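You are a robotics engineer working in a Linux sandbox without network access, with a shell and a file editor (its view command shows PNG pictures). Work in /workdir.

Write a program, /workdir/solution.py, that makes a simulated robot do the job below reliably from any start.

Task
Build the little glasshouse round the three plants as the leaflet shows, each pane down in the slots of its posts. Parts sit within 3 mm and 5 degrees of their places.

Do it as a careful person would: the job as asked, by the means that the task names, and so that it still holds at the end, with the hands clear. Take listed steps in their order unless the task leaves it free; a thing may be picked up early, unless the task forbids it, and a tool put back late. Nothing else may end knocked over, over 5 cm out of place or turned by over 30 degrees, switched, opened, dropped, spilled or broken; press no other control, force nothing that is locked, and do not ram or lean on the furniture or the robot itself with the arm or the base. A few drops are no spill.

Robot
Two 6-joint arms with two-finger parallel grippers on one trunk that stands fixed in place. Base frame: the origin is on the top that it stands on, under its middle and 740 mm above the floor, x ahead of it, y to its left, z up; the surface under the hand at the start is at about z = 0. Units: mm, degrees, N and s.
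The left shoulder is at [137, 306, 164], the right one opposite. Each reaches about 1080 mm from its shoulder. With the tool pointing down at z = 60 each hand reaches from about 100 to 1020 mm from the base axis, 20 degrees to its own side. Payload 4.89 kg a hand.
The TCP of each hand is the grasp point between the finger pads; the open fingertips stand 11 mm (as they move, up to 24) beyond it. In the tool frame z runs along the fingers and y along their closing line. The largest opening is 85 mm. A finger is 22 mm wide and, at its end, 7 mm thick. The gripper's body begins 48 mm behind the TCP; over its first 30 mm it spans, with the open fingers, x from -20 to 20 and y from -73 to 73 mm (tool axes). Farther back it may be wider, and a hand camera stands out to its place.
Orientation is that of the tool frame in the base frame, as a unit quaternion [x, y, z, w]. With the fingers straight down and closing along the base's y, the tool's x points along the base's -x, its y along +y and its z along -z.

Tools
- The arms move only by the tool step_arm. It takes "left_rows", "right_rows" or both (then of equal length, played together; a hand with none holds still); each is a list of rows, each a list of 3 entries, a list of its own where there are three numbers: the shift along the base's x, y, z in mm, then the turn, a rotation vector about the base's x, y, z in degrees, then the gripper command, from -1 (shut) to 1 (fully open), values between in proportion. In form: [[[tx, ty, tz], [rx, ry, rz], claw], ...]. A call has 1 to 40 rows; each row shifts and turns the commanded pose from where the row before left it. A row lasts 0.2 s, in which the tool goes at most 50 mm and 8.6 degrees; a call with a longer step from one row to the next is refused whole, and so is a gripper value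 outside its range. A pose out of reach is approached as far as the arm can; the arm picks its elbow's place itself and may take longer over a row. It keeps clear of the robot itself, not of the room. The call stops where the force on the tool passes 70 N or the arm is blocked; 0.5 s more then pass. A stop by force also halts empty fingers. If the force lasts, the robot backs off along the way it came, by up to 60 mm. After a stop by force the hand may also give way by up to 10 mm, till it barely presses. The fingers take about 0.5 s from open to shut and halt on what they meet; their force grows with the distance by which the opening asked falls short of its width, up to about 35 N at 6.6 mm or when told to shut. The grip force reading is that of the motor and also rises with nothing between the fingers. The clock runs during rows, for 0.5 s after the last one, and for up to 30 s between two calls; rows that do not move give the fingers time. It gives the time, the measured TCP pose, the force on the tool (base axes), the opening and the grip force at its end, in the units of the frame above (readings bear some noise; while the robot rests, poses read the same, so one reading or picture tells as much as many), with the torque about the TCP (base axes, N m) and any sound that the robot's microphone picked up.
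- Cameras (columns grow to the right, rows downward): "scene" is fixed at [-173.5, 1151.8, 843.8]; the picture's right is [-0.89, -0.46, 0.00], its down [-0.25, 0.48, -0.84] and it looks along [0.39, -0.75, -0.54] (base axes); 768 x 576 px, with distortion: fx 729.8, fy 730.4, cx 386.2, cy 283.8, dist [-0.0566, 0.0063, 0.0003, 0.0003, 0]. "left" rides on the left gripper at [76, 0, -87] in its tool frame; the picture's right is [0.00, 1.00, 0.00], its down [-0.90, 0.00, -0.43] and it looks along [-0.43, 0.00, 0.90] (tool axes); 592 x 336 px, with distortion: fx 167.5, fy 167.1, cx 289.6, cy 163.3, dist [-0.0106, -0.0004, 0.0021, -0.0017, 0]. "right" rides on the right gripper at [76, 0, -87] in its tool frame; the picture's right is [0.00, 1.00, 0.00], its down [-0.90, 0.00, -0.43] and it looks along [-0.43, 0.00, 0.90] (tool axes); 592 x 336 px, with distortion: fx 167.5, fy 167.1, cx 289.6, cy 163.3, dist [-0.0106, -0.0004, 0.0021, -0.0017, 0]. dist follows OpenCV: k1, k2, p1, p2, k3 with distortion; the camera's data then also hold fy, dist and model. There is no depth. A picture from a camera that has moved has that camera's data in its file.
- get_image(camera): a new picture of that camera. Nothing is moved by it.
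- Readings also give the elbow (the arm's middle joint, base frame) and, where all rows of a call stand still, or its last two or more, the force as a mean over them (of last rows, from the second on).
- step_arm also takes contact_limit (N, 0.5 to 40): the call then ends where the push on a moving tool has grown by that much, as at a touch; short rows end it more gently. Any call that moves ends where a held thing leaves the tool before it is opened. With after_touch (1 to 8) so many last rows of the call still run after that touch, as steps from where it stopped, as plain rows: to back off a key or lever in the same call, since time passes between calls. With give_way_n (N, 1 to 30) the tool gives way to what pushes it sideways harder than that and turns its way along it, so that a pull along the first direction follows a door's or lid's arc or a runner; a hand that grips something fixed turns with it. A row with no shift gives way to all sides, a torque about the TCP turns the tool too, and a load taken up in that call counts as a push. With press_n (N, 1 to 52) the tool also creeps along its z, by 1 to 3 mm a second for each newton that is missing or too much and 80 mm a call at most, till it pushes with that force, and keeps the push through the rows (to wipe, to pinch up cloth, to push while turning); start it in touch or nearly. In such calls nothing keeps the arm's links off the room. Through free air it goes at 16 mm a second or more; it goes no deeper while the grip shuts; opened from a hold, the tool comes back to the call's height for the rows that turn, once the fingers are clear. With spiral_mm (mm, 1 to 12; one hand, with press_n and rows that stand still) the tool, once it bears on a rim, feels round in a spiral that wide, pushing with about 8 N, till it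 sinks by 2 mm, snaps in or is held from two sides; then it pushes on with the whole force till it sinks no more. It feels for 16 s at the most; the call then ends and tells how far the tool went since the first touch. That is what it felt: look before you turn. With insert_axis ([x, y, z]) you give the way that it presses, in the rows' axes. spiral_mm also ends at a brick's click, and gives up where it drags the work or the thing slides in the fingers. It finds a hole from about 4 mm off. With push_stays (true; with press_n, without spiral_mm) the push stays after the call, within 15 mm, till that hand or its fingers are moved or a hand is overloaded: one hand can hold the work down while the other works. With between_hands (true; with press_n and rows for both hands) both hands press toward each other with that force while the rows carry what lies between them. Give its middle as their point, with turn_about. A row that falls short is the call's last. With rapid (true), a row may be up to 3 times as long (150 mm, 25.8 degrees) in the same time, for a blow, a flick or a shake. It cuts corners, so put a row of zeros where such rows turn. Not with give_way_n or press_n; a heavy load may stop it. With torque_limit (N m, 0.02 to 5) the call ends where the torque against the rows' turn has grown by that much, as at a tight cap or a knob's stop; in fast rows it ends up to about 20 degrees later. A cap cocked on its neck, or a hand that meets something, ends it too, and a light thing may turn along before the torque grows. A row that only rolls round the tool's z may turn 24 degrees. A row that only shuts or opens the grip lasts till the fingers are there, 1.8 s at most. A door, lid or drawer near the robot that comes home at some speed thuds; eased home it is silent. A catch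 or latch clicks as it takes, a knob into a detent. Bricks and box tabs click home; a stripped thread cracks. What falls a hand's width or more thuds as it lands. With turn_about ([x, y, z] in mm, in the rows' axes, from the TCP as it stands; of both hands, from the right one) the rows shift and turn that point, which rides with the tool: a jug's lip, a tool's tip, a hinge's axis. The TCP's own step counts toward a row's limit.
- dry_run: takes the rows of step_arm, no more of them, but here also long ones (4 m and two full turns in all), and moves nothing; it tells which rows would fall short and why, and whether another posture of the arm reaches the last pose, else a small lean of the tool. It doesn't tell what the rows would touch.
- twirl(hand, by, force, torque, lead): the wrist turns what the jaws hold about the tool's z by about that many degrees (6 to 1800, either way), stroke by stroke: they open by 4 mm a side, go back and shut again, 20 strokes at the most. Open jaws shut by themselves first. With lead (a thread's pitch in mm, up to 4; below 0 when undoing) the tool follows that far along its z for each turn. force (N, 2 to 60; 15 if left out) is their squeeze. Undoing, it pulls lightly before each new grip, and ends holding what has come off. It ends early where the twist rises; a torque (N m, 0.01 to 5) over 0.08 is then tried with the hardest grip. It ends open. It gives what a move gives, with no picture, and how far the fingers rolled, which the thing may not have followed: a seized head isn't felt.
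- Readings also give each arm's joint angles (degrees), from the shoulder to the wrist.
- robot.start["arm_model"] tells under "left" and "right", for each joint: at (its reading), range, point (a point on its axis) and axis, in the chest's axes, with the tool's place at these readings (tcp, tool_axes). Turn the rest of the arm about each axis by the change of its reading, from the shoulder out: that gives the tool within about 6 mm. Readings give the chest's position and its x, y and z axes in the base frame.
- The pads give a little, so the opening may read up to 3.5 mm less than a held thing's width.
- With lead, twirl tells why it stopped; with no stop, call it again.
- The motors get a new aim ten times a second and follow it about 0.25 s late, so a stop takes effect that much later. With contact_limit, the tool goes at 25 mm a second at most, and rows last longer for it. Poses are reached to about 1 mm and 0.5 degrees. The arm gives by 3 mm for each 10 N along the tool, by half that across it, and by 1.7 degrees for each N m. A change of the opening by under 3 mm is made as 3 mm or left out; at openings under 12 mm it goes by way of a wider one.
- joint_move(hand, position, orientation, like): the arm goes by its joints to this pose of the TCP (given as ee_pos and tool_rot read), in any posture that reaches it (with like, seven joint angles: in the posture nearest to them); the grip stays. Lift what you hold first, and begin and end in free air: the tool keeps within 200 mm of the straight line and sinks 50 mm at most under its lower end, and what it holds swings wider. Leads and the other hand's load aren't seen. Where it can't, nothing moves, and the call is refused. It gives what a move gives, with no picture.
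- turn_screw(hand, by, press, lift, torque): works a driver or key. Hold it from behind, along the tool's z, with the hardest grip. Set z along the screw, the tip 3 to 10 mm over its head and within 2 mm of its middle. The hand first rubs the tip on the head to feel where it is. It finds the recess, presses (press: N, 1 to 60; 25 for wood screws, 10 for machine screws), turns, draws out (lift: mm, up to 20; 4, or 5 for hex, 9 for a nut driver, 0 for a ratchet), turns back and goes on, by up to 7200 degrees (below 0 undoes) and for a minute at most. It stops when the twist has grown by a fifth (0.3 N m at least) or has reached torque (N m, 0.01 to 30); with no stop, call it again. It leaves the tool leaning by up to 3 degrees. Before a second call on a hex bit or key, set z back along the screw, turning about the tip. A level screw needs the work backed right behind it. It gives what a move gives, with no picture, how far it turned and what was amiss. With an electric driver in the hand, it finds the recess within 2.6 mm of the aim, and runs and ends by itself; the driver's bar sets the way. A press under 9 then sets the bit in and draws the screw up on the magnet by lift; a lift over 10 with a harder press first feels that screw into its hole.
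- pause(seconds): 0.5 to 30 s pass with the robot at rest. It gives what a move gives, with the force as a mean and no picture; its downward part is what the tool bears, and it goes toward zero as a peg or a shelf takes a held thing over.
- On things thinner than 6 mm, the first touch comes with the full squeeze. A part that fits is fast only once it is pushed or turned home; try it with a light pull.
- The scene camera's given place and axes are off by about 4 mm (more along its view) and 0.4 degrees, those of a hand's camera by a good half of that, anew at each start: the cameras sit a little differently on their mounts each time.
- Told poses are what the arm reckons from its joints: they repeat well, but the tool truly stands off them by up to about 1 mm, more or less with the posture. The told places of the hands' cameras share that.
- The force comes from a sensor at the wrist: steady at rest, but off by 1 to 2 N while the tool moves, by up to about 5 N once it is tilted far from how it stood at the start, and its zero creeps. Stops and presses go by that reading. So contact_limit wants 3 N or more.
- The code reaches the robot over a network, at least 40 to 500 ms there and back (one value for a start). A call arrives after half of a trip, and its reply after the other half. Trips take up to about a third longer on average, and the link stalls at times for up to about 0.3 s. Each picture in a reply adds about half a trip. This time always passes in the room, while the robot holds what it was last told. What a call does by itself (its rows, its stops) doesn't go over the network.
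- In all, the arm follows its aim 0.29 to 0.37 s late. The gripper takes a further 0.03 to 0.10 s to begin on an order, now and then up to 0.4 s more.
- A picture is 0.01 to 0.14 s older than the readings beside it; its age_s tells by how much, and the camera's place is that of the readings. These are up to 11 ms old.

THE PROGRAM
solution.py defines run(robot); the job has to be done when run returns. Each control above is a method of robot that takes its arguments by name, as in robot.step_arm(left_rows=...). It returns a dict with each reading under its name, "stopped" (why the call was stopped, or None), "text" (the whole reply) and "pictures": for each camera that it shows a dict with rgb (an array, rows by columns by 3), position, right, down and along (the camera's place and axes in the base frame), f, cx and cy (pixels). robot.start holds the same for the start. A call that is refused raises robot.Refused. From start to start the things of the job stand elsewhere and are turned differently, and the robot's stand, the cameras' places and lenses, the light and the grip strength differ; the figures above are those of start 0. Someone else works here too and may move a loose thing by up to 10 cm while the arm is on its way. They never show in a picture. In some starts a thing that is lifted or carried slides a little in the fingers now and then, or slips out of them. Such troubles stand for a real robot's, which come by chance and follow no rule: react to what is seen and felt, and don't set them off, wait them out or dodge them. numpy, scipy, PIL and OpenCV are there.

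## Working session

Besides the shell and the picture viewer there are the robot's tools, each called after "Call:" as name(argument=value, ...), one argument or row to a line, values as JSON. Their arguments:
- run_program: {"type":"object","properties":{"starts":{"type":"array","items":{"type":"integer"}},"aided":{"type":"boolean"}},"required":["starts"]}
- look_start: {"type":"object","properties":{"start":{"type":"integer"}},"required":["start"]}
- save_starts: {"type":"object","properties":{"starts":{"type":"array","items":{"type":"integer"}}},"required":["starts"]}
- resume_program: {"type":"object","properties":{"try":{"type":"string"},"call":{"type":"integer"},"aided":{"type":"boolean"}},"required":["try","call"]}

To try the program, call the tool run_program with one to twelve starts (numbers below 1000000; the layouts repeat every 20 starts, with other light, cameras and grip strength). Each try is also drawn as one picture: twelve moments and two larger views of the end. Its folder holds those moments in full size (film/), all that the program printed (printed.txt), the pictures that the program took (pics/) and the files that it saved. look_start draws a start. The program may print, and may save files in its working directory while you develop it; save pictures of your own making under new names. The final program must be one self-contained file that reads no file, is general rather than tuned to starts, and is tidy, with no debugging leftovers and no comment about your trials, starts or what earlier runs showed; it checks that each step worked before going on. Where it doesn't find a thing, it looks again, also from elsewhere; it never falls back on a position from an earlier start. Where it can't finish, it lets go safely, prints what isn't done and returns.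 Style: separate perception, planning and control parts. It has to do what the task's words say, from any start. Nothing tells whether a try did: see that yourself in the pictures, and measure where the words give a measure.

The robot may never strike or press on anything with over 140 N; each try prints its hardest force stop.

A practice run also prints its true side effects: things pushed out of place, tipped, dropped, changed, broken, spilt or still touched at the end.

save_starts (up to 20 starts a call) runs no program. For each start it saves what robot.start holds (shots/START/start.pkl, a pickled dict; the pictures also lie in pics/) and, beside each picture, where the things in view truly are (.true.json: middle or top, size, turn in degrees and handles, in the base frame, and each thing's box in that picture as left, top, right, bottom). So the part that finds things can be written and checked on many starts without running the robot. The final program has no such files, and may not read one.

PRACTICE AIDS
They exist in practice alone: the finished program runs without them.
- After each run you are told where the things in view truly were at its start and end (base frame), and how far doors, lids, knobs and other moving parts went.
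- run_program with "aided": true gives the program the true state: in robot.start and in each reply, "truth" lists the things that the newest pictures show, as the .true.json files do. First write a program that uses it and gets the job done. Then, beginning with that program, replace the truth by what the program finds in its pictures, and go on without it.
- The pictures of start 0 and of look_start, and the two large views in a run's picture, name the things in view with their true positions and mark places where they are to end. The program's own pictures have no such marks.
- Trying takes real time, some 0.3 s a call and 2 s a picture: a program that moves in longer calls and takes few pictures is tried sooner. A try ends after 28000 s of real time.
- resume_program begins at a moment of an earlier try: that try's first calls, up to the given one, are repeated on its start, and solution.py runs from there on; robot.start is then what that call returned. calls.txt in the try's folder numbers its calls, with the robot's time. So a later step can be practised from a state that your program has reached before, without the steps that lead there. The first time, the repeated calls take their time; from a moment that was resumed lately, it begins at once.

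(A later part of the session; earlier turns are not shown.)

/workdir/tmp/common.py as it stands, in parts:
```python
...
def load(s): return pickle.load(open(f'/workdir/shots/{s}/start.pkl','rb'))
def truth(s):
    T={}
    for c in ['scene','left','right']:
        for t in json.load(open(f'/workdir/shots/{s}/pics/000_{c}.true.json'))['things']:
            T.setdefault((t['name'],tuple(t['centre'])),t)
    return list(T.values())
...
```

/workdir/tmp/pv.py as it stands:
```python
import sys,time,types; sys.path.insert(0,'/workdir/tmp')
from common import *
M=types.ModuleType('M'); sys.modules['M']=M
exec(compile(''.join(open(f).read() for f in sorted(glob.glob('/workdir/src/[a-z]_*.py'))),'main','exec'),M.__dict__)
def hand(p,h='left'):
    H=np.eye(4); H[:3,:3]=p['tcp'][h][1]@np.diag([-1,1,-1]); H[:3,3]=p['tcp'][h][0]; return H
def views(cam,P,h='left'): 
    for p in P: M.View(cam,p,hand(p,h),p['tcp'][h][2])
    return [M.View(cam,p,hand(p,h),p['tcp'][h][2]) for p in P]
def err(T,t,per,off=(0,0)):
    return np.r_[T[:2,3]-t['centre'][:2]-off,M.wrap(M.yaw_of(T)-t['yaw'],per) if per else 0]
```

```bash
cd /workdir && cat src/f_job.py; cat dev/hooks.py dev/stats.py
```

```text
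# ======================================================================================
# The job
# ======================================================================================

TRIES_PER_STEP = 8
HOVER = 22  # how far a part's foot is held above the mouth of its seat before it is lowered
PROBES = [(0, 0), (0, 0), (1.2, 0), (-1.2, 0), (0, 1.2), (0, -1.2), (2.4, 0), (-2.4, 0), (0, 2.4), (0, -2.4)]


@dataclass(eq=False)
class Load:
    """A part in the fingers."""

    part: Part
    in_hand: np.ndarray  # its pose in the hand's frame
    source: np.ndarray  # where it was taken from

    def hand_for(self, where):
        return where @ np.linalg.inv(self.in_hand)

    def hand_above(self, where):
        return pose(z=self.part.entry + HOVER) @ self.hand_for(where)


class Builder:
    """Works through the steps with one arm, while the other one waits out of the way."""

    def __init__(self, robot):
        self.arm, self.spare = Arm(robot, "left"), Arm(robot, "right")
        self.steps = list(STEPS)  # still to do
        self.done = []
        self.plinth = None
        self.leaflet = None
        self.loose = []
        self.load = None
        self.surveys = 0
        self.plinth_in_doubt = False

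    def build(self):
        self.retry(self.clear_the_way)
        self.retry(self.survey)
        while self.steps:
            self.retry(self.do_step)

    def retry(self, action):
        for _ in range(TRIES_PER_STEP):
            try:
                return action()
            except Setback as setback:
                print(f"Setback: {setback}.")
                self.free_the_hand()
                if self.arm.bumps > 1:
                    raise Setback("something is in the arm's way") from setback
        raise Setback("there were too many setbacks")

    def do_step(self):
        step = self.steps[0]
        if self.plinth_in_doubt:
            self.overlook(step.guide)
        item, grip, place = self.choose_transfer(step)
        self.pick_up(item, grip)
        self.put_in_place(step, place)
        self.let_go()
        self.inspect(step)
        self.done.append(self.steps.pop(0))

    # ---- arms ----

    def clear_the_way(self):
        for arm in (self.arm, self.spare):
            arm.move(at_height(arm.pose, 340))
        self.arm.move(survey_poses(again=False)[0])
        self.spare.park()

    def change_arms(self):
        self.arm.park()
        self.arm, self.spare = self.spare, self.arm
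        self.arm.unpark()
        if not self.arm.camera.calibrated:
            self.calibrate([])
        self.overlook(self.steps[0].guide)

    # ---- finding things ----

    def survey(self):
        """Looks over the whole work area and notes where everything stands."""
        if self.arm.name != "left":
            self.change_arms()
        self.arm.set_opening(WIDE_OPEN)
        poses = survey_poses(again=self.surveys % 2)
        self.surveys += 1
        if self.arm.pose[2, 3] < 300:
            self.arm.travel(poses[0])
        views = []
        for hand in poses:
            self.arm.move(hand)
            views.append(self.arm.look())
        self.leaflet = search(LEAFLET, views, WORK_AREA, 5, yaws=range(-30, 31, 2))[0][1]
        if not self.arm.camera.calibrated:
            score, self.plinth = search(PLINTH, views, WORK_AREA, 5)[0]
            if score < 1.3:
                raise Setback("the plinth is not in sight")
            self.calibrate(views)
        self.note_loose_parts(views)

    def calibrate(self, survey_views):
        """Measures the plinth and the camera's mount together, from four sides."""
        arm, views = self.arm, []
        leaflet = apply(self.leaflet, LEAFLET_FACE)
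        for options in calibration_poses(arm.reach, self.plinth):
            for hand in options:
                way = [*arm.reach.route(arm.pose, hand), hand]
                free = clearance(hand, WIDE_OPEN, leaflet) > 15
                if free and abs(arm.reach.wrist_turn(hand)) < WRIST_RANGE and arm.can_follow(way):
                    arm.move(*way)
                    views.append(arm.look())
                    break
        if len(views) < 2:
            raise Setback("the plinth cannot be looked at from two sides")
        _, guess = search(PLINTH, views, around(self.plinth, 120), 2, yaws=self.plinth_yaws())[0]
        plinth, mount, agree = fit_with_mount(PLINTH, views, guess)
        if agree < 0.6:
            raise Setback("the plinth's edges do not show clearly")
        arm.camera.mount = mount
        if survey_views:
            plinth = nameplate_side(views + survey_views, plinth)
            if plinth is None:
                raise Setback("the plinth's nameplate is not in sight")
        self.plinth, arm.camera.calibrated = plinth, True

    def plinth_yaws(self):
        return yaw_of(self.plinth) + np.arange(-60, 61, 1.5)

    def note_loose_parts(self, views):
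        self.loose = []
        needed = Counter(step.part for step in self.steps)
        for part in sorted(needed, key=lambda part: -len(part.top)):
            count, found = needed[part], search(part.shape, views, WORK_AREA, 2)
            for score, where in found:
                if count and score > 0.6 * part.least_score and not self.is_taken(where):
                    self.loose.append(Item(part, where))
                    count -= 1

    def is_taken(self, where, but=None):
        """Whether another known thing stands at this spot."""
        tops = [item.top() for item in self.loose if item is not but]
        points = np.vstack([apply(self.plinth, PLINTH_TOP), *tops])
        return np.linalg.norm(points[:, :2] - where[:2, 3], axis=1).min() < 12

    def sight(self, item):
        """Looks for an item at and round its last place; returns how far it was off."""
        part, view = item.part, self.arm.look()
        found = search(part.shape, [view], around(item.pose, 130), 1.5, foot=item.pose[2, 3])
        here = [w for score, w in found if score > 0.6 * part.least_score and distance(w, item.pose) < 12]
        here += [w for score, w in found if score > part.least_score and not self.is_taken(w, but=item)]
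        if not here:
            self.loose.remove(item)
            raise Setback(f"the {part.name} is not where it was")
        spread = SHIFT_AND_TURN if part.shape.period else (5, 5, 0, 0, 0, 0)
        where, _, _ = fit(part.shape, [view], min(here, key=lambda w: distance(w, item.pose)), spread)
        turn = wrap(yaw_of(where) - yaw_of(item.pose), part.shape.period) if part.shape.period else 0
        moved = distance(where, item.pose) + abs(turn)
        item.pose = pose(*where[:3, 3], yaw_of(item.pose) + turn)
        return moved

    def find_plinth(self, view, guide):
        """Measures the plinth again; returns whether it showed."""
        found = search(PLINTH, [view], around(self.plinth, 120), 4, yaws=self.plinth_yaws())
        guesses = [self.plinth] + [where for score, where in found[:1] if score > 1.4]
        where, agree = best_fit(guide, view, guesses, (2, 2, 0, 0, 0, 1))
        if agree > 0.4:
            self.plinth = where
        return agree > 0.4

    def views_from_above(self, height):
        """Looks down on the plinth, from a new place each time that a view is asked for."""
        arm = self.arm
        yaws = (yaw_of(arm.pose), arm.reach.heading(self.plinth))
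        for offset, yaw in itertools.product((40, 0, -40), yaws):
            hand = pose(*self.plinth[:2, 3], height, yaw) @ pose(x=offset)
            way = [*arm.reach.route(arm.pose, hand), hand]
            if abs(arm.reach.wrist_turn(hand)) < WRIST_RANGE and arm.can_follow(way):
                arm.move(*way)
                arm.set_opening(WIDE_OPEN)
                yield arm.look()

    def overlook(self, guide):
        self.plinth_in_doubt = False
        if not any(self.find_plinth(view, guide) for view in self.views_from_above(220)):
            raise Setback("the plinth does not show from above")

    # ---- fetching ----

    def obstacles(self, but=None):
        placed = [Item(step.part, self.plinth @ step.place) for step in self.done]
        tops = [item.top() for item in placed + self.loose if item is not but]
        return np.vstack([apply(self.leaflet, LEAFLET_FACE), *tops])

    def choose_transfer(self, step):
        """An item for this step, the grip on it and its place, within reach of the working arm."""
        if not any(item.part is step.part for item in self.loose):
            self.survey()
        item = next((item for item in self.loose if item.part is step.part), None)
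        if item is None:
            raise Setback(f"no {step.part.name} is in sight")
        for change in (False, True):
            if change:
                self.change_arms()
            arm, others = self.arm, self.obstacles(but=item)
            everything = np.vstack([others, apply(self.plinth, PLINTH_TOP)])
            place = self.plinth @ step.place
            for source, grip, target in transfers(arm.reach, item, place, everything, others):
                pick, put = source @ grip, target @ grip
                way = [*arm.reach.route(arm.pose, pick), pick, *arm.reach.route(pick, put), put]
                if arm.can_follow(way):
                    item.pose = source
                    return item, grip, np.linalg.inv(self.plinth) @ target
        raise Setback(f"neither arm reaches the {step.part.name}")

    def pick_up(self, item, grip):
        arm, part = self.arm, item.part
        arm.travel(item.pose @ grip)
        arm.set_opening(WIDE_OPEN)
        if self.sight(item) > 20:
            raise Setback(f"the {part.name} has been moved")
        arm.set_opening(part.opening)
        arm.move(pose(z=60) @ item.pose @ grip)
        if self.sight(item) > 7:
            raise Setback(f"the {part.name} has been moved")
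        hand = item.pose @ grip
        arm.align(pose(z=60) @ hand)
        if arm.lower(hand[2, 3], force=6, stride=5):
            raise Setback(f"the fingers met something on their way to the {part.name}")
        arm.align(hand)
        arm.set_opening(part.closing)
        if not arm.holds(part):
            arm.set_opening(part.opening)
            raise Setback(f"the fingers did not close on the {part.name}")

        self.load = Load(part, np.linalg.inv(grip), item.pose)
        if part is not CORNER_POST:
            self.measure_load(arm.look(), (1.5, 1, 0, 0, 0, 1))
        self.loose.remove(item)
        arm.move(pose(z=25) @ arm.pose, stride=10)

    def check_grip(self):
        if not self.arm.holds(self.load.part):
            raise Setback(f"the {self.load.part.name} has slipped out")

    def measure_load(self, view, spread):
        """Finds how the part sits in the fingers; it may have slid down or swung round."""
        self.check_grip()
        hand, load = self.arm.pose, self.load
        drops = (0, -4, -8, -12) if spread[2] else (0,)
        swings = range(-20, 21, 5) if spread[4] > 2 else (0,)
        slides = [turn_about(PADS, y=swing) @ pose(z=z) for z in drops for swing in swings]
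        guesses = [hand @ slide @ load.in_hand for slide in slides]
        is_post = load.part is CORNER_POST
        where, agree = best_fit(load.part.shape, view, guesses, spread, masked=not is_post)
        if is_post:
            where, _ = best_fit(POST_FOOT, view, [where], (1.5, 0, 0, 0, 0, 0))
        if agree > 0.3:
            in_hand = np.linalg.inv(hand) @ where
            if tilt_of(in_hand) > 4:
                raise Setback(f"the {load.part.name} has swung round in the fingers")
            load.in_hand = in_hand

    # ---- placing ----

    def carry_to(self, where):
        """Takes the load to above a place; the plants are carried low."""
        arm = self.arm
        route = arm.reach.route(arm.pose, self.load.hand_for(where))
        if self.load.part in POTS:
            low = low_route(route, self.obstacles())
            route = low if arm.can_follow(low) else route
        arm.move(*route, stride=30)

    def put_in_place(self, step, place):
        """Carries the load to its place and feels for its seat, with a fresh look for each try."""
        arm, load, part = self.arm, self.load, self.load.part
        self.carry_to(self.plinth @ place)
        self.plinth_in_doubt = True
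        for probe in PROBES:
            arm.move(load.hand_above(self.plinth @ place), stride=15)
            view = arm.look()
            self.measure_load(view, part.play)
            if not part.covers and part not in POTS:
                self.find_plinth(view, step.guide)
            if self.set_down(self.plinth @ place @ pose(*probe)):
                self.plinth_in_doubt = False
                return
        raise Setback(f"the {part.name} does not go into its seat")

    def set_down(self, where):
        """Lowers the load by touch; returns whether it went all the way into its seat."""
        arm, load, part = self.arm, self.load, self.load.part
        arm.move(load.hand_above(where), stride=15)
        arm.align(load.hand_above(where))
        seat = load.hand_for(where)[2, 3]
        height = self.touch_down(seat)
        if 2.5 < height < 0.7 * part.entry:
            arm.press(2 * part.push)
            height = self.touch_down(seat)
        if height < part.slack:
            return True
        arm.move(at_height(arm.pose, load.hand_above(where)[2, 3]), stride=10)
        return False

    def touch_down(self, seat):
        """Goes down till the load touches; returns how far the hand is above the given height."""
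        touched = self.arm.lower(seat - 8, self.load.part.push)
        self.check_grip()
        if not touched:
            raise Setback(f"the {self.load.part.name} met nothing at its place")
        return self.arm.pose[2, 3] - seat

    def let_go(self):
        part, self.load = self.load.part, None
        self.arm.set_opening(part.opening)
        self.arm.move(pose(z=50) @ self.arm.pose, stride=20)

    def inspect(self, step):
        """Checks from above that the part sits in its place; if not, it counts as loose again."""
        part = step.part
        height = max(180, apply(step.place, part.top)[:, 2].max() + 85)
        looks = (self.judge(step, view) for view in self.views_from_above(height))
        sits, where = next(looks, (False, self.plinth @ step.place))
        if sits or [sits for sits, _ in itertools.islice(looks, 2)] == [True, True]:
            return
        self.loose.append(Item(part, pose(*where[:3, 3], yaw_of(where))))
        raise Setback(f"the {part.name} does not sit in its place")

    def judge(self, step, view):
        """Whether a view shows the step's part in its place, and the pose that it shows."""
        part = step.part
        if not part.covers:
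            self.find_plinth(view, step.guide)
        place = self.plinth @ step.place
        tilt = 2 if part.covers else 0
        spread = (2, 2, 0, 0, 0, 0) if part in POTS else (2, 2, 5, tilt, tilt, 2)
        guesses = [place @ pose(z=z) for z in ((0, 6, 12, 18) if spread[2] else (0,))]
        where, agree = best_fit(part.shape, view, guesses, spread)
        if agree < 0.25:
            return False, place
        raised = (apply(where, part.top) - apply(place, part.top))[:, 2].max()
        return distance(where, place) < 3.5 and raised < part.slack, where

    def free_the_hand(self):
        """After a setback, puts a part that is still held back where it came from."""
        if self.load is None:
            return
        arm, load = self.arm, self.load
        if arm.holds(load.part):
            try:
                self.carry_to(load.source)
                probes = PROBES if load.part.shape.foot else PROBES[:1]
                any(self.set_down(load.source @ pose(*probe)) for probe in probes)
            except Setback:
                pass
            arm.lower(25, force=5)
        self.loose.append(Item(load.part, load.source))
        self.let_go()


def run(robot):
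    builder = Builder(robot)
    try:
        builder.build()
    except (Setback, robot.Refused) as reason:
        print(f"Stopped, because {reason}.")
        print("Not done: " + ", ".join(step.part.name for step in builder.steps) + ".")
    else:
        print("The glasshouse is built.")

# ---------------- development logging (not part of the final program) ----------------
import pickle, time
class D: truth=None; n=0; b=None; tag='x'; log=None; save=True
def _log(*a):
    print(*a,file=D.log,flush=True)
class Proxy:
    def __init__(s,r): s.r=r; s.start=r.start; s.Refused=r.Refused
    def step_arm(s,**kw):
        rep=s.r.step_arm(**kw); h='left' if 'left_rows' in kw else 'right'
        if rep.get('truth'): D.truth=rep['truth']
        if h=='right': D.elbow=min(getattr(D,'elbow',0),rep['right_elbow'][1])
        opt={k:v for k,v in kw.items() if 'rows' not in k}
        if (opt and opt!={'contact_limit':6}) or rep['stopped']: _log('    call',h[0],'t',rep['clock'],opt,rep[h+'_ee_pos'],'F',rep[h+'_wrist_force'],'M',rep[h+'_moment'],'gap',rep[h+'_finger_gap'],(rep['stopped'] or '')[:90],[(k,v) for k,v in rep.items() if not k.startswith(('left','right','chest')) and k not in('stopped','text','clock','truth','pictures')] or '')
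        return rep
    def dry_run(s,**kw):
        rep=s.r.dry_run(**kw); bad=[(k,str(v)[:150]) for k,v in rep.items() if 'short' in k]
        if bad: _log('    dry',len(list(kw.values())[0]),bad)
        return rep
    def get_image(s,camera):
        rep=s.r.get_image(camera=camera); D.truth=rep.get('truth')
        p=dict(rep['pictures'][camera]); p['truth']=D.truth
        p['tcp']={a.name:(a.pose[:3,3],a.pose[:3,:3]@TOOL_TO_HAND,a.gap) for a in(D.b.arm,D.b.spare)}
        p['mount']=D.b.arm.camera.mount; p['plinth']=D.b.plinth; p['step']=len(D.b.done); p['table']=D.b.arm.camera.table_colours[:]
        p['in_hand']=D.b.load.in_hand if D.b.load else None
        if D.save: pickle.dump(p,open('x%03d_%s_%02d%s.pkl'%(D.n,camera,len(D.b.done),D.tag),'wb'))
        D.n+=1
        return rep
NAMES={'white pot':'houseleek','yellow pot':'small spiky','blue pot':'small red','eaves frame':'eaves'}
def _true(name,near):
    L=[t for t in D.truth or [] if NAMES.get(name,name) in t['name'] and 'holder' not in t['name']]
    return min(L,key=lambda t:np.hypot(*(np.array(t['centre'][:2])-near[:2,3]))) if L else None
def _r(v): return np.round(v,1).tolist()
def _wrap(name,before=None,after=None,tag=None):
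    f=getattr(Builder,name)
    def g(self,*a,**k):
        old=D.tag; D.tag=tag or old
        if before: before(self,*a,**k)
        try: r=f(self,*a,**k)
        except Setback as e:
            if name=='do_step': _log('  SETBACK',e)
            raise
        finally: D.tag=old
        if after: after(self,r,*a,**k)
        return r
    setattr(Builder,name,g)
def _err(name,w,per):
    t=_true(name,w)
    if not t: return None
    return _r([*(w[:2,3]-t['centre'][:2]),wrap(yaw_of(w)-t['yaw'],per) if per else 0])
def _pre_set(b,where):
    pl=_true('plinth',where)
    if pl: D.pl=pl
    part=b.load.part; est=b.arm.pose@b.load.in_hand; t=_true(part.name,est)
    if t and hasattr(D,'pl'):
        P=pose(*D.pl['centre'][:2],0,D.pl['yaw']); tp=P@np.linalg.inv(b.plinth)@where
        T=pose(*t['centre'][:2],t['foot_top_z'][0],t['yaw']); T=where@np.linalg.inv(est)@T
        e=difference(tp,T); per=part.shape.period
        _log('  AIM',part.name,'err',_r(e[:3]),_r(wrap(e[5],per)) if per else 0,'tilt',t['tilt'],'in_hand',_r(difference(np.eye(4),b.load.in_hand)))
def _post_inspect(b,r,step):
    w=b.plinth@step.place; t=_true(step.part.name,w); pl=_true('plinth',w); s=''
    if t and pl:
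        tp=pose(*pl['centre'][:2],0,pl['yaw'])@step.place; e=difference(tp,pose(*t['centre'][:2],t['foot_top_z'][0],t['yaw'])); per=step.part.shape.period
        s='true %s %s tilt %s'%(_r(e[:3]),_r(wrap(e[5],per)) if per else 0,t['tilt'])
    _log('  DONE',step.part.name,s)
_wrap('do_step',before=lambda b:_log('STEP',len(b.done),b.steps[0].part.name,b.arm.name,'t',b.arm.reading['clock']))
_wrap('survey',tag='survey',after=lambda b,r:_log('  survey',[(i.part.name[:6],_r(i.pose[:2,3])) for i in b.loose],'leaflet',_r(b.leaflet[:2,3])))
_wrap('calibrate',tag='cal',after=lambda b,r,v:_log('  cal',b.arm.name,_r(b.arm.camera.mount),'plinth',_r(b.plinth[:2,3]),round(yaw_of(b.plinth)),'err',_err('plinth',b.plinth,360)))
_wrap('sight',tag='sight',after=lambda b,r,i:_log('  sight moved %.1f err'%r,_err(i.part.name,i.pose,i.part.shape.period)))
_wrap('pick_up',tag='grip'); _wrap('put_in_place',tag='held'); _wrap('change_arms',before=lambda b:_log('  CHANGE ARMS'))
_wrap('set_down',before=_pre_set); _wrap('inspect',tag='done',after=_post_inspect)
_fit=best_fit
def best_fit(shape,view,guesses,*a,**k):
    w,ag=_fit(shape,view,guesses,*a,**k)
    if shape not in (PLINTH,PLINTH_WITH_POSTS,PLINTH_WITH_FRAME): _log('  fit',D.tag,'agree %.2f'%ag,_r(difference(guesses[0],w)))
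    return w,ag
_fp=Builder.find_plinth
def _find_plinth(b,*a,**k):
    old=b.plinth; r=_fp(b,*a,**k); _log('  plinth',D.tag,r,_r(difference(old,b.plinth)[[0,1,5]]),'err',_err('plinth',b.plinth,360)); return r
Builder.find_plinth=_find_plinth
_init=Builder.__init__
def _i(b,robot): _init(b,robot); D.b=b
Builder.__init__=_i
_run=run
def run(robot):
    D.log=open('log.txt','w'); t=time.process_time()
    _run(Proxy(robot)); _log('END t',D.b.arm.reading['clock'],'cpu %.0f'%(time.process_time()-t),'pictures',D.n,'elbow',D.elbow)

class Stop(Exception): pass
_fh=Builder.free_the_hand
def _free(b):
    lost=b.load is not None and not b.arm.holds(b.load.part); load=b.load; at=b.arm.pose
    _fh(b)
    if lost:
        D.tag='lost'; b.arm.set_opening(85); b.arm.travel(load.hand_for(load.source)); b.arm.look()
        L=[t for t in D.truth if NAMES.get(load.part.name,load.part.name) in t['name'] and 'holder' not in t['name']]
        odd=[t for t in L if t['tilt']>8]
        print('LOST',load.part.name,'hand',_r(at[:3,3]),'from',_r(load.source[:2,3]),[(t['centre'],t['tilt']) for t in odd or L])
        if odd or not L:
            for h in survey_poses(False): b.arm.move(h); b.arm.look()
            raise Setback('dev stop')
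Builder.free_the_hand=_free
```

```bash
cd /workdir && cat tmp/lg.sh tmp/ed.py tmp/ov.py tmp/common.py; grep -n -i -A14 "STEP 11" runs/016_start52/log.txt | cut -c1-220 | head -120
```

```text
#!/bin/bash
# compact log view
sed -E "s/stopped in row [0-9]+ \((left|right) hand\): the force on the tool changed.*/TOUCH/; s/stopped in row [0-9]+ \((left|right) hand\): //; s/\[\('stopped.*//; s/'contact_limit': //; s/ M \[[^]]*\]//; s/-0\.0/0/g; s/0\.0([],])/0\1/g; s/, / /g" /workdir/runs/$1/log.txt | cut -c1-${2:-150}
def sub(p,a,b):
    p='/workdir/'+p; s=open(p).read(); assert s.count(a)>=1,(p,a); open(p,'w').write(s.replace(a,b))
def between(p,a,b,new):
    p='/workdir/'+p; s=open(p).read(); i=s.index(a); j=s.index(b,i) if b else len(s); open(p,'w').write(s[:i]+new+s[j:])
# overlay of in-hand model on saved pictures: ov.py out shape files...
from pv import *
def view(f):
    p=pickle.load(open(f,'rb')); h='left' if '_left_' in f else 'right'
    cam=M.Camera(); cam.mount=p['mount']; cam.table_colours=list(p['table']); H=hand(p,h); v=M.View(cam,p,H,p['tcp'][h][2])
    return v,H,p
def draw(v,items,box,k=4):
    x0,y0,x1,y1=box; im=cv2.resize(np.ascontiguousarray(v.picture['rgb'][y0:y1,x0:x1]),None,fx=k,fy=k,interpolation=cv2.INTER_CUBIC)
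    for sh,w,c in items:
        for u in v.project(M.apply(w,v.silhouette(sh,w)[:,:3])): cv2.circle(im,(int(round((u[0]-x0+.5)*k-.5)),int(round((u[1]-y0+.5)*k-.5))),1,c,-1)
    return im
if __name__=='__main__':
    sh=getattr(M,sys.argv[1]); T=[]
    for f in sys.argv[2:]:
        v,H,p=view(f); T.append(draw(v,[(sh,H@p['in_hand'],(255,0,0))] if p['in_hand'] is not None else [],(240,40,340,260)))
    save('/workdir/tmp/m.png',np.hstack(T))
import pickle, json, numpy as np, cv2
def load(s): return pickle.load(open(f'/workdir/shots/{s}/start.pkl','rb'))
def truth(s):
    T={}
    for c in ['scene','left','right']:
        for t in json.load(open(f'/workdir/shots/{s}/pics/000_{c}.true.json'))['things']:
            T.setdefault((t['name'],tuple(t['centre'])),t)
    return list(T.values())
def proj(p,P):
    P=np.asarray(P,float); d=P-np.asarray(p['position'])
    z=d@np.asarray(p['along']); x=d@np.asarray(p['right'])/z; y=d@np.asarray(p['down'])/z
    k1,k2,p1,p2,k3=p['dist']; r=x*x+y*y; q=1+r*(k1+r*(k2+r*k3))
    u=x*q+2*p1*x*y+p2*(r+2*x*x); v=y*q+p1*(r+2*y*y)+2*p2*x*y
    return np.stack([p['f']*u+p['cx'],p['fy']*v+p['cy']],-1)
def rz(a):
    a=np.radians(a); return np.array([[np.cos(a),-np.sin(a),0],[np.sin(a),np.cos(a),0],[0,0,1]])
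def ortho(p,c,yaw,z,hx,hy,res,grid=10):
    u,v=np.meshgrid(np.arange(-hx,hx,res),np.arange(hy,-hy,-res))
    P=np.stack([u,v,u*0],-1)@rz(yaw).T+np.array([c[0],c[1],z])
    q=proj(p,P).astype(np.float32)
    im=cv2.remap(p['rgb'],q[...,0],q[...,1],cv2.INTER_CUBIC)
    if grid:
        for g in np.arange(-(hx//grid)*grid,hx,grid):
            x=int(round((g+hx)/res)); cv2.line(im,(x,0),(x,8),(255,0,0),1); cv2.putText(im,'%d'%g,(x-10,20),0,0.35,(255,0,0),1)
            for k in np.arange(-(hy//grid)*grid,hy,grid):
                y=int(round((hy-k)/res)); cv2.circle(im,(x,y),1,(255,0,0),-1)
        for k in np.arange(-(hy//grid)*grid,hy,grid):
            y=int(round((hy-k)/res)); cv2.putText(im,'%d'%k,(0,y+4),0,0.35,(255,0,0),1)
    return im
def pk(f):
    import glob
    return pickle.load(open(sorted(glob.glob(f))[0],'rb'))
def save(n,im): cv2.imwrite(n,np.ascontiguousarray(im[...,::-1]))
import glob
def pks(f): return [pickle.load(open(g,'rb')) for g in sorted(glob.glob(f))]
def rundir(s): return sorted(glob.glob(f'/workdir/runs/00[689]_start{s}'))[-1]
def things(P):
    T={}
    for p in P:
        for t in p['truth'] or []: T.setdefault((t['name'],tuple(t['centre'])),t)
    return list(T.values())
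def named(T,n): return [t for t in T if (t['name']==n or (n in t['name'] and 'holder' not in t['name']))]
125:STEP 11 eaves frame left t 596.8
126-  sight moved 1.3 err [-0.4, -0.4, 0.2]
127-  sight moved 0.9 err [0.2, 0.2, 0.2]
128-  fit grip agree 0.79 [0.0, 1.2, 0.0, 0.0, -0.0, 0.1]
129-  fit held agree 0.85 [1.0, -0.0, -6.7, -0.2, 2.1, 0.5]
130-  SETBACK the eaves frame has swung round in the fingers
131-  AIM eaves frame err [4.1, -0.0, -37.9] 2.6 tilt 19 in_hand [0.0, -53.8, -25.5, 0.0, -0.0, 0.1]
132-    call l t 649.9 {'contact_limit': 8.0} [121.7, -180.4, 32.6] F [-0.7, 1.2, -0.2] M [-0.11, -0.16, 0.0] gap 12.0 stopped in row 16 (left hand): the force on the tool changed by as much as was asked; the  [('stopped
133-    call l t 655.2 {'contact_limit': 5} [121.6, -180.2, 32.9] F [-0.1, 1.1, 1.1] M [-0.14, 0.2, 0.0] gap 12.0 stopped in row 15 (left hand): the force on the tool changed by as much as was asked; the  [('stopped in r
134:STEP 11 eaves frame left t 658.0
135-  plinth x True [0.2, -0.5, -0.4] err [-1.0, 0.5, -0.7]
136-  sight moved 2.8 err [-0.0, -0.9, 0.3]
137-  sight moved 1.1 err [0.5, -0.1, 0.2]
138-  SETBACK the fingers did not close on the eaves frame
139:STEP 11 eaves frame left t 686.9
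140-  sight moved 90.0 err [-0.5, 0.4, -0.2]
141-  SETBACK the eaves frame has been moved
142:STEP 11 eaves frame left t 691.0
143-  sight moved 1.1 err [-0.2, -0.7, -0.2]
144-  sight moved 1.1 err [0.4, 0.1, -0.2]
145-  fit grip agree 0.67 [-0.4, -0.6, -0.0, 0.0, -0.0, -0.2]
146-  fit held agree 0.85 [1.2, 1.9, -9.1, 0.0, 4.1, 1.0]
147-  SETBACK the eaves frame has swung round in the fingers
148-    call l t 728.6 {} [88.4, -109.7, 260.2] F [0.3, 1.7, -1.3] M [-0.15, -0.01, -0.05] gap 12.0 stopped in row 18 (right hand): the arm was blocked; the commanded pose is now the measure [('the right upper arm leant 
149-    call l t 737.4 {'contact_limit': 5} [89.2, -109.7, 180.8] F [-0.7, 1.1, -1.4] M [-0.09, -0.1, -0.06] gap 12.0  [('stops so far', 1)]
150-    call l t 744.8 {'contact_limit': 5} [90.0, -110.4, 120.4] F [-0.2, 0.7, -1.7] M [-0.03, -0.03, -0.05] gap 12.0 stopped in row 33 (left hand): the force on the tool changed by as much as was asked; the  [('stops s
151:STEP 11 eaves frame left t 747.7
152-  plinth x True [-0.1, 0.4, 0.0] err [0.0, 0.1, -0.6]
153-  sight moved 92.4 err [-1.0, 0.1, -0.4]
154-  SETBACK the eaves frame has been moved
155:STEP 11 eaves frame left t 757.9
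156-  sight moved 0.4 err [-0.7, 0.3, -0.4]
157-  sight moved 1.3 err [0.3, 1.0, -0.6]
158-  fit grip agree 0.62 [1.4, 0.9, 0.0, 0.0, 0.0, 0.0]
159-  fit held agree 0.63 [-2.3, -0.1, 0.6, -0.4, 20.2, 0.2]
160-  AIM eaves frame err [-0.7, -0.5, -0.6] -1.2 tilt 0 in_hand [1.5, 55.8, -24.8, -0.4, 0.2, 0.1]
161-    call l t 797.0 {'contact_limit': 8.0} [268.9, -56.0, 149.8] F [-0.1, 1.1, 0.3] M [-0.23, -0.08, -0.04] gap 12.0 stopped in row 18 (left hand): the force on the tool changed by as much as was asked; the  [('stops 
162-  fit done agree 0.93 [0.2, -0.0, 0.2, 0.3, -0.3, 0.1]
163-  DONE eaves frame true [-0.0, 0.0, 0.0] -1.0 tilt 0
164-STEP 12 roof left t 803.6
165-  sight moved 3.0 err [-0.2, 0.4, 0.5]
166-  sight moved 0.8 err [0.5, 0.3, 0.4]
167-  fit grip agree 0.85 [-0.0, 0.3, 0.0, 0.0, 0.0, 0.1]
168-  fit held agree 0.79 [-0.6, -0.3, -0.3, -0.0, 0.6, -0.1]
169-  AIM roof err [0.2, 0.5, -0.1] -0.7 tilt 0 in_hand [-0.6, 0.1, -84.3, -0.0, 0.6, 0.0]
```

View /workdir/start0/pics/000_scene.png

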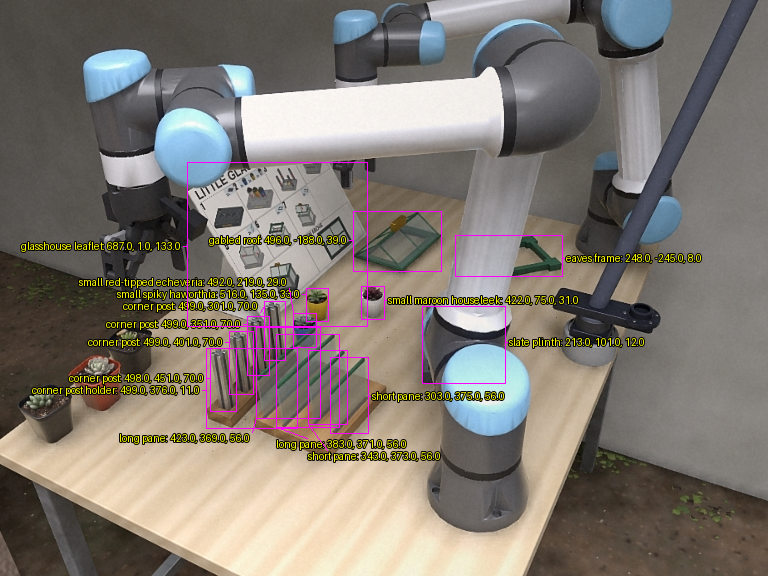

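```bash
cd /workdir && sed -n 148p runs/016_start52/log.txt; ls runs/016_start52 | head -20; cat runs/016_start52/printed.txt; grep -n "7[12][0-9]\.[0-9]" runs/016_start52/calls.txt | cut -c1-600 | tail -8
```

```text
    call l t 728.6 {} [88.4, -109.7, 260.2] F [0.3, 1.7, -1.3] M [-0.15, -0.01, -0.05] gap 12.0 stopped in row 18 (right hand): the arm was blocked; the commanded pose is now the measure [('the right upper arm leant on something, up to 58 N', ''), ('stops so far', 1), ('stopped in row 18 (right hand)', 'the arm was blocked; the commanded pose is now the measured one')]
calls.txt
film
film.png
log.txt
pics
printed.txt
solution.py
x000_left_00survey.pkl
x001_left_00survey.pkl
x002_left_00survey.pkl
x003_left_00survey.pkl
x004_left_00survey.pkl
x005_left_00survey.pkl
x006_left_00cal.pkl
x007_left_00cal.pkl
x008_left_00cal.pkl
x009_left_00cal.pkl
x010_left_00sight.pkl
x011_left_00sight.pkl
x012_left_00grip.pkl
Setback: the eaves frame has swung round in the fingers.
Setback: the fingers did not close on the eaves frame.
Setback: the eaves frame has been moved.
Setback: the eaves frame has swung round in the fingers.
Setback: the eaves frame has been moved.
The glasshouse is built.
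426:426 711.9 s step_arm
427:427 713.2 s step_arm
428:428 713.4 s get_image
429:429 715.2 s step_arm
430:430 720.6 s step_arm
431:431 722.9 s step_arm
432:432 723.1 s get_image
433:433 728.6 s step_arm
```

```bash
cd /workdir && python - <<'E'
import pickle,glob,json,numpy as np
s=pickle.load(open('shots/0/start.pkl','rb'))
print(json.dumps(s['arm_model'],default=lambda x:np.round(x,2).tolist())[:3000])
print(s['text'][:1500])
E
grep -h "LOST\|slipped" runs/01[3-6]*/printed.txt | cut -c1-200
```

```text
{"left": {"at": [-34.0, -8.13, 0.0, 100.11, 91.97, 89.99, -34.0], "range": [[-170.0, 170.0], [-95.0, 112.0], [0.0, 0.0], [2.0, 164.0], [-66.0, 273.0], [-170.0, 170.0], [-175.0, 175.0]], "point": [[60.0, 420.0, 0.0], [137.2, 305.6, 0.0], [137.2, 305.6, 0.0], [14.1, 380.6, 420.8], [338.8, 599.6, 407.3], [409.9, 494.3, 407.3], [492.8, 550.2, 307.2]], "axis": [[0.0, 0.0, -1.0], [-0.5592, 0.829, 0.0], [0.0, 0.0, 0.0], [-0.5592, 0.829, 0.0], [0.5592, -0.829, 0.0], [0.829, 0.5592, -0.0001], [0.0, 0.0003, 1.0]], "slides": [false, false, false, false, false, false, false], "tcp": [492.8, 550.2, 165.2], "tool_axes": [[-1.0, -0.0001, 0.0], [-0.0001, 1.0, -0.0003], [0.0, -0.0003, -1.0]]}, "right": {"at": [34.32, 14.28, 0.0, 83.93, 98.27, 90.0, 34.31], "range": [[-170.0, 170.0], [-95.0, 112.0], [0.0, 0.0], [2.0, 164.0], [-66.0, 273.0], [-170.0, 170.0], [-175.0, 175.0]], "point": [[60.0, -420.0, 0.0], [-17.8, -306.0, 0.0], [-17.8, -306.0, 0.0], [142.7, -355.1, 411.9], [463.1, -136.4, 355.9], [391.5, -31.5, 355.9], [474.2, 24.9, 256.0]], "axis": [[0.0, 0.0, 1.0], [-0.5638, 0.8259, 0.0], [0.0, 0.0, 0.0], [-0.5638, 0.8259, 0.0], [0.5638, -0.8259, 0.0], [-0.8259, -0.5638, -0.0009], [0.0008, 0.0005, -1.0]], "slides": [false, false, false, false, false, false, false], "tcp": [474.3, 25.0,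 113.9], "tool_axes": [[-1.0, -0.0001, -0.0008], [-0.0001, 1.0, 0.0005], [0.0008, 0.0005, -1.0]]}}
clock: 0.0
left_ee_pos: [492.9, 550.1, 329.2]
left_tool_rot: [0.0, 1.0, 0.0, 0.0]
left_wrist_force: [0.0, 0.0, 0.0]
left_moment: [0.0, 0.0, 0.0]
left_finger_gap: 85.3
left_gripper_force: 0.0
left_joint angles: [-34.0, -8.1, 0.0, 100.1, 92.0, 90.0, -34.0]
left_elbow: [13.9, 381.2, 585.0]
right_ee_pos: [474.3, 24.9, 277.9]
right_tool_rot: [0.0, 1.0, 0.0, 0.0]
right_wrist_force: [0.0, 0.0, 0.0]
right_moment: [0.0, 0.0, 0.0]
right_finger_gap: 85.3
right_gripper_force: 0.0
right_joint angles: [34.3, 14.3, 0.0, 83.9, 98.3, 90.0, 34.3]
right_elbow: [143.0, -354.9, 576.0]
chest position: [0.0, 0.1, 164.0]
chest axes: [[1.0, -0.0002, 0.0], [0.0002, 1.0, 0.0], [0.0, 0.0, 1.0]]
LOST blue pot hand [452.7, -53.9, 264.9] from [527.4, -55.4] [([463.0, -54.0, 29.0], 0)]
LOST yellow pot hand [474.4, 293.6, 265.1] from [591.3, 355.9] [([1129.0, 522.0, -719.0], 82)]
Setback: a part has slipped out of the fingers.
LOST long pane hand [340.6, 409.1, 250.6] from [340.7, 408.4] [([343.0, 410.0, 55.0], 5), ([375.0, 108.0, 74.0], 0)]
```

```bash
cd /workdir && for d in runs/01[0-6]*; do [ -f $d/log.txt ] || continue; echo "$d $(grep -m1 -o "('eaves ', \[[^]]*\])" $d/log.txt) $(grep "AIM eaves" $d/log.txt | sed -E 's/.*tilt/tilt/' | tr '\n' '|' | cut -c1-200)"; done; grep -l "leant" runs/*/log.txt runs/*/printed.txt 2>/dev/null
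```

```text
runs/010_start20 ('eaves ', [247.0, -243.0]) 
runs/010_start21 ('eaves ', [235.0, -318.0]) 
runs/011_start20  
runs/011_start22  
runs/011_start23  
runs/011_start24  
runs/011_start25  
runs/011_start26  
runs/012_start20 ('eaves ', [247.0, -243.0]) 
runs/013_start20 ('eaves ', [248.0, -244.0]) tilt 0 in_hand [0.1, 55.6, -26.8, -0.1, 0.6, 0.0]|
runs/013_start22 ('eaves ', [172.0, -186.0]) 
runs/013_start23 ('eaves ', [258.0, -240.0]) tilt 0 in_hand [-0.3, 54.9, -26.2, 0.0, -0.2, 0.0]|
runs/013_start24 ('eaves ', [260.0, -330.0]) tilt 9 in_hand [0.4, -56.3, -32.9, -2.3, -0.9, 0.4]|
runs/014_start24 ('eaves ', [262.0, -330.0]) tilt 0 in_hand [-0.0, 55.9, -25.4, 0.1, -0.0, 0.3]|
runs/015_start48 ('eaves ', [132.0, -196.0]) tilt 0 in_hand [1.4, -54.5, -24.7, 0.1, 0.0, 0.1]|
runs/015_start49 ('eaves ', [226.0, -272.0]) tilt 0 in_hand [0.2, -54.1, -24.0, 1.6, 0.2, -0.3]|
runs/015_start50 ('eaves ', [216.0, -222.0]) 
runs/015_start51 ('eaves ', [268.0, -278.0]) tilt 0 in_hand [0.8, 54.5, -25.3, 0.5, 0.3, -0.1]|
runs/015_start52 ('eaves ', [128.0, -232.0]) tilt 18 in_hand [2.5, -53.6, -32.2, 0.1, -17.7, 0.4]|tilt 6 in_hand [8.9, -54.1, -27.7, -2.2, -24.4, 0.6]|tilt 1 in_hand [8.9, -53.8, -27.4, -1.7, -24.5, 0.4]|tilt 0 in_hand [8.7, -53.7, -27.1, -2.4, 
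runs/015_start53 ('eaves ', [260.0, -276.0]) tilt 0 in_hand [-0.4, -54.9, -24.6, 0.9, 0.1, -0.1]|
runs/015_start54 ('eaves ', [244.0, -170.0]) 
runs/015_start55 ('eaves ', [204.0, -238.0]) 
runs/015_start56 ('eaves ', [194.0, -236.0]) tilt 1 in_hand [0.4, 54.8, -24.8, 0.3, 0.2, -0.0]|
runs/015_start57 ('eaves ', [302.0, -320.0]) tilt 0 in_hand [0.7, 55.2, -25.9, 0.4, -0.2, 0.1]|
runs/015_start58 ('eaves ', [256.0, -436.0]) tilt 0 in_hand [0.2, -54.0, -25.7, 0.2, -0.1, 0.1]|
runs/015_start59 ('eaves ', [232.0, -336.0]) tilt 0 in_hand [0.6, -54.6, -24.6, 0.4, 0.1, 0.1]|
runs/016_start50 ('eaves ', [222.0, -216.0]) tilt 0 in_hand [0.3, 54.2, -25.5, -0.0, -0.0, -0.1]|tilt 0 in_hand [1.1, 55.7, -25.5, -0.0, 0.8, -0.1]|
runs/016_start52 ('eaves ', [126.0, -234.0]) tilt 19 in_hand [0.0, -53.8, -25.5, 0.0, -0.0, 0.1]|tilt 0 in_hand [1.5, 55.8, -24.8, -0.4, 0.2, 0.1]|
runs/016_start54 ('eaves ', [244.0, -170.0]) tilt 0 in_hand [0.0, 55.1, -24.4, 0.4, 0.1, -0.0]|
runs/015_start54/log.txt
runs/016_start52/log.txt
runs/006_start0/printed.txt
runs/006_start5/printed.txt
```

```bash
cd /workdir && cat tmp/pv.py; python - <<'E'
import sys; sys.path.insert(0,'tmp')
from common import *
for s in range(20):
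    try: T=truth(s)
    except Exception as e: print(s,e); continue
    print(s,[(t['name'][:6],t['centre'][:2],t['yaw']) for t in T if any(k in t['name'] for k in('eaves','roof','plinth'))])
E
```

```text
import sys,time,types; sys.path.insert(0,'/workdir/tmp')
from common import *
M=types.ModuleType('M'); sys.modules['M']=M
exec(compile(''.join(open(f).read() for f in sorted(glob.glob('/workdir/src/[a-z]_*.py'))),'main','exec'),M.__dict__)
def hand(p,h='left'):
    H=np.eye(4); H[:3,:3]=p['tcp'][h][1]@np.diag([-1,1,-1]); H[:3,3]=p['tcp'][h][0]; return H
def views(cam,P,h='left'): 
    for p in P: M.View(cam,p,hand(p,h),p['tcp'][h][2])
    return [M.View(cam,p,hand(p,h),p['tcp'][h][2]) for p in P]
def err(T,t,per,off=(0,0)):
    return np.r_[T[:2,3]-t['centre'][:2]-off,M.wrap(M.yaw_of(T)-t['yaw'],per) if per else 0]
0 [('slate ', [213.0, 101.0], -67.0), ('eaves ', [248.0, -245.0], 46.0), ('gabled', [496.0, -188.0], -94.0)]
1 [('slate ', [296.0, -24.0], -93.0), ('eaves ', [234.0, -320.0], -111.0), ('gabled', [442.0, -307.0], -87.0)]
2 [('slate ', [347.0, 50.0], -90.0), ('eaves ', [173.0, -186.0], 147.0), ('gabled', [476.0, -309.0], -83.0)]
3 [('slate ', [351.0, 5.0], -94.0), ('eaves ', [257.0, -241.0], 170.0), ('gabled', [496.0, -254.0], -91.0)]
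4 [('slate ', [274.0, -60.0], -124.0), ('eaves ', [260.0, -330.0], 138.0), ('gabled', [498.0, -292.0], -86.0)]
5 [('slate ', [235.0, 95.0], 42.0), ('eaves ', [184.0, -183.0], 155.0), ('gabled', [502.0, -157.0], -91.0)]
6 [('slate ', [369.0, 21.0], -97.0), ('eaves ', [291.0, -263.0], -162.0), ('gabled', [498.0, -271.0], -91.0)]
7 [('slate ', [239.0, 46.0], 6.0), ('eaves ', [171.0, -222.0], 173.0), ('gabled', [486.0, -165.0], -105.0)]
8 [('slate ', [273.0, 70.0], -98.0), ('eaves ', [132.0, -197.0], -57.0), ('gabled', [428.0, -204.0], -70.0)]
9 [('slate ', [252.0, -41.0], -90.0), ('eaves ', [228.0, -273.0], 79.0), ('gabled', [445.0, -306.0], -86.0)]
10 [('slate ', [231.0, 15.0], -172.0), ('eaves ', [221.0, -213.0], 104.0), ('gabled', [491.0, -254.0], -92.0)]
11 [('slate ', [348.0, 7.0], -95.0), ('eaves ', [269.0, -279.0], -29.0), ('gabled', [496.0, -284.0], -88.0)]
12 [('slate ', [280.0, -1.0], 172.0), ('eaves ', [127.0, -233.0], -174.0), ('gabled', [478.0, -309.0], -93.0)]
13 [('slate ', [352.0, 7.0], 79.0), ('eaves ', [260.0, -277.0], 150.0), ('gabled', [494.0, -256.0], -86.0)]
14 [('slate ', [320.0, 113.0], 85.0), ('eaves ', [245.0, -172.0], -154.0), ('gabled', [459.0, -139.0], -92.0)]
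15 [('slate ', [238.0, 92.0], 61.0), ('eaves ', [203.0, -238.0], -147.0), ('gabled', [502.0, -195.0], -92.0)]
16 [('slate ', [193.0, 52.0], 80.0), ('eaves ', [195.0, -234.0], 60.0), ('gabled', [447.0, -186.0], -94.0)]
17 [('slate ', [316.0, -69.0], 82.0), ('eaves ', [302.0, -321.0], -104.0), ('gabled', [502.0, -290.0], -88.0)]
18 [('slate ', [260.0, -123.0], -33.0), ('eaves ', [255.0, -434.0], 104.0), ('gabled', [504.0, -284.0], -88.0)]
19 [('slate ', [320.0, -44.0], -92.0), ('eaves ', [234.0, -337.0], 126.0), ('gabled', [480.0, -310.0], -94.0)]
```

```bash
cd /workdir && for d in runs/01[3-6]*; do if grep -q "CHANGE" $d/log.txt; then echo $d; grep -A6 -B8 "CHANGE" $d/log.txt | grep -v "fit\|sight\|call\|plinth\|AIM" | cut -c1-200; grep STEP $d/log.txt | grep right; fi; done | head -70; grep -m1 survey runs/015_start54/log.txt runs/015_start56/log.txt runs/015_start59/log.txt
```

```text
runs/015_start54
  DONE short pane true [0.6, -0.6, 0.0] 1.0 tilt 0
STEP 10 short pane left t 596.3
    dry 11 [('left hand would fall short', "row 6, 7 (row 6: the arm would meet the robot's body; short by 123.0 mm and 0.0 degrees; another posture of the arm reaches the last pose)")]
    dry 14 [('left hand would fall short', "row 7, 8 (row 7: the arm would meet the robot's body; short by 121.0 mm and 0.0 degrees; another posture of the arm reaches the last pose)")]
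  CHANGE ARMS
STEP 11 eaves frame right t 697.5
STEP 11 eaves frame right t 701.4
STEP 11 eaves frame right t 702.9
STEP 11 eaves frame right t 704.3
STEP 11 eaves frame right t 705.7
STEP 11 eaves frame right t 707.1
STEP 11 eaves frame right t 708.6
STEP 11 eaves frame right t 710.0
runs/015_start56
  DONE long pane true [-0.3, -1.2, 0.0] 0.0 tilt 0
STEP 9 short pane left t 505.1
    dry 18 [('left hand would fall short', "row 10, 11 (row 10: the arm would meet the robot's body; short by 137.0 mm and 0.0 degrees; another posture of the arm reaches the last pose)")]
    dry 16 [('left hand would fall short', "row 8, 9 (row 8: the arm would meet the robot's body; short by 139.0 mm and 0.0 degrees; another posture of the arm reaches the last pose)")]
    dry 21 [('left hand would fall short', "row 10, 11 (row 10: the arm would meet the robot's body; short by 137.0 mm and 0.0 degrees; another posture of the arm reaches the last pose)")]
    dry 16 [('left hand would fall short', "row 8, 9 (row 8: the arm would meet the robot's body; short by 139.0 mm and 0.0 degrees; another posture of the arm reaches the last pose)")]
  CHANGE ARMS
--
  DONE short pane true [0.8, -0.2, 0.0] 0.0 tilt 0
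STEP 11 eaves frame right t 666.0
    dry 17 [('right hand would fall short', "row 8 (row 8: the arm would meet the robot's body; short by 26.0 mm and 0.0 degrees; another posture of the arm reaches the last pose)")]
    dry 18 [('right hand would fall short', "row 8 (row 8: the arm would meet the robot's body; short by 25.0 mm and 0.0 degrees; another posture of the arm reaches the last pose)")]
    dry 17 [('right hand would fall short', "row 8 (row 8: the arm would meet the robot's body; short by 26.0 mm and 0.0 degrees; another posture of the arm reaches the last pose)")]
  CHANGE ARMS
STEP 10 short pane right t 607.7
STEP 11 eaves frame right t 666.0
runs/015_start59
    dry 15 [('left hand would fall short', "row 7 (row 7: the arm would meet the robot's body; short by 6.0 mm and 0.0 degrees; another posture of the arm reaches the last pose)")]
    dry 16 [('left hand would fall short', "row 8 (row 8: the arm would meet the robot's body; short by 6.0 mm and 0.0 degrees; another posture of the arm reaches the last pose)")]
    dry 15 [('left hand would fall short', "row 7 (row 7: the arm would meet the robot's body; short by 6.0 mm and 0.0 degrees; another posture of the arm reaches the last pose)")]
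    dry 16 [('left hand would fall short', "row 8 (row 8: the arm would meet the robot's body; short by 6.0 mm and 0.0 degrees; another posture of the arm reaches the last pose)")]
    dry 15 [('left hand would fall short', "row 7 (row 7: the arm would meet the robot's body; short by 6.0 mm and 0.0 degrees; another posture of the arm reaches the last pose)")]
    dry 17 [('left hand would fall short', "row 8 (row 8: the arm would meet the robot's body; short by 6.0 mm and 0.0 degrees; another posture of the arm reaches the last pose)")]
    dry 15 [('left hand would fall short', "row 7 (row 7: the arm would meet the robot's body; short by 6.0 mm and 0.0 degrees; another posture of the arm reaches the last pose)")]
    dry 17 [('left hand would fall short', "row 8 (row 8: the arm would meet the robot's body; short by 6.0 mm and 0.0 degrees; another posture of the arm reaches the last pose)")]
  CHANGE ARMS
--
  DONE short pane true [1.0, -1.0, 0.0] 0.0 tilt 0
STEP 11 eaves frame right t 672.1
  CHANGE ARMS
    dry 14 [('left hand would fall short', 'row 6, 7, 8 (row 6: the arm would meet the other arm; short by 34.0 mm and 0.0 degrees; another posture of the arm reaches the last pose)')]
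STEP 2 blue pot right t 203.4
STEP 3 corner post right t 246.0
STEP 4 corner post right t 292.6
STEP 5 corner post right t 334.3
STEP 6 corner post right t 379.8
STEP 7 long pane right t 420.9
STEP 8 long pane right t 475.9
STEP 9 short pane right t 531.9
STEP 10 short pane right t 613.2
STEP 10 short pane right t 621.8
STEP 11 eaves frame right t 672.1
runs/016_start54
  DONE short pane true [-0.3, -0.7, 0.0] 0.0 tilt 0
STEP 10 short pane left t 662.0
    dry 12 [('left hand would fall short', "row 6, 7 (row 6: the arm would meet the robot's body; short by 123.0 mm and 0.0 degrees; another posture of the arm reaches the last pose)")]
    dry 13 [('left hand would fall short', "row 7, 8 (row 7: the arm would meet the robot's body; short by 123.0 mm and 0.0 degrees; another posture of the arm reaches the last pose)")]
  CHANGE ARMS
  SETBACK the short pane has been moved
STEP 10 short pane right t 711.0
--
  DONE short pane true [0.4, -0.3, 0.0] 1.0 tilt 0
STEP 11 eaves frame right t 771.5
  CHANGE ARMS
STEP 10 short pane right t 711.0
runs/015_start54/log.txt:  survey [('roof', [458.0, -134.0]), ('eaves ', [244.0, -170.0]), ('white ', [534.0, 16.0]), ('yellow', [486.0, 196.0]), ('blue p', [498.0, 110.0]), ('long p', [302.0, 392.0]), ('long p', [338.0, 408.0]), ('short ', [268.0, 372.0]), ('short ', [232.0, 352.0]), ('corner', [496.0, 376.0]), ('corner', [484.0, 328.0]), ('corner', [508.0, 426.0]), ('corner', [520.0, 474.0])] leaflet [590.0, 20.0]
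runs/015_start56/log.txt:  survey [('roof', [446.0, -186.0]), ('eaves ', [194.0, -236.0]), ('white ', [406.0, 152.0]), ('yellow', [398.0, 26.0]), ('blue p', [578.0, 270.0]), ('long p', [280.0, 314.0]), ('long p', [320.0, 314.0]), ('short ', [202.0, 318.0]), ('short ', [240.0, 316.0]), ('corner', [390.0, 276.0]), ('corner', [392.0, 226.0]), ('corner', [388.0, 326.0]), ('corner', [384.0, 376.0])] leaflet [535.0, -35.0]
runs/015_start59/log.txt:  survey [('roof', [478.0, -308.0]), ('eaves ', [232.0, -336.0]), ('white ', [498.0, -106.0]), ('yellow', [150.0, 208.0]), ('blue p', [452.0, 14.0]), ('long p', [428.0, 182.0]), ('long p', [388.0, 184.0]), ('short ', [308.0, 190.0]), ('short ', [348.0, 188.0]), ('corner', [564.0, 188.0]), ('corner', [560.0, 236.0]), ('corner', [570.0, 138.0]), ('corner', [554.0, 286.0])] leaflet [590.0, -140.0]
```

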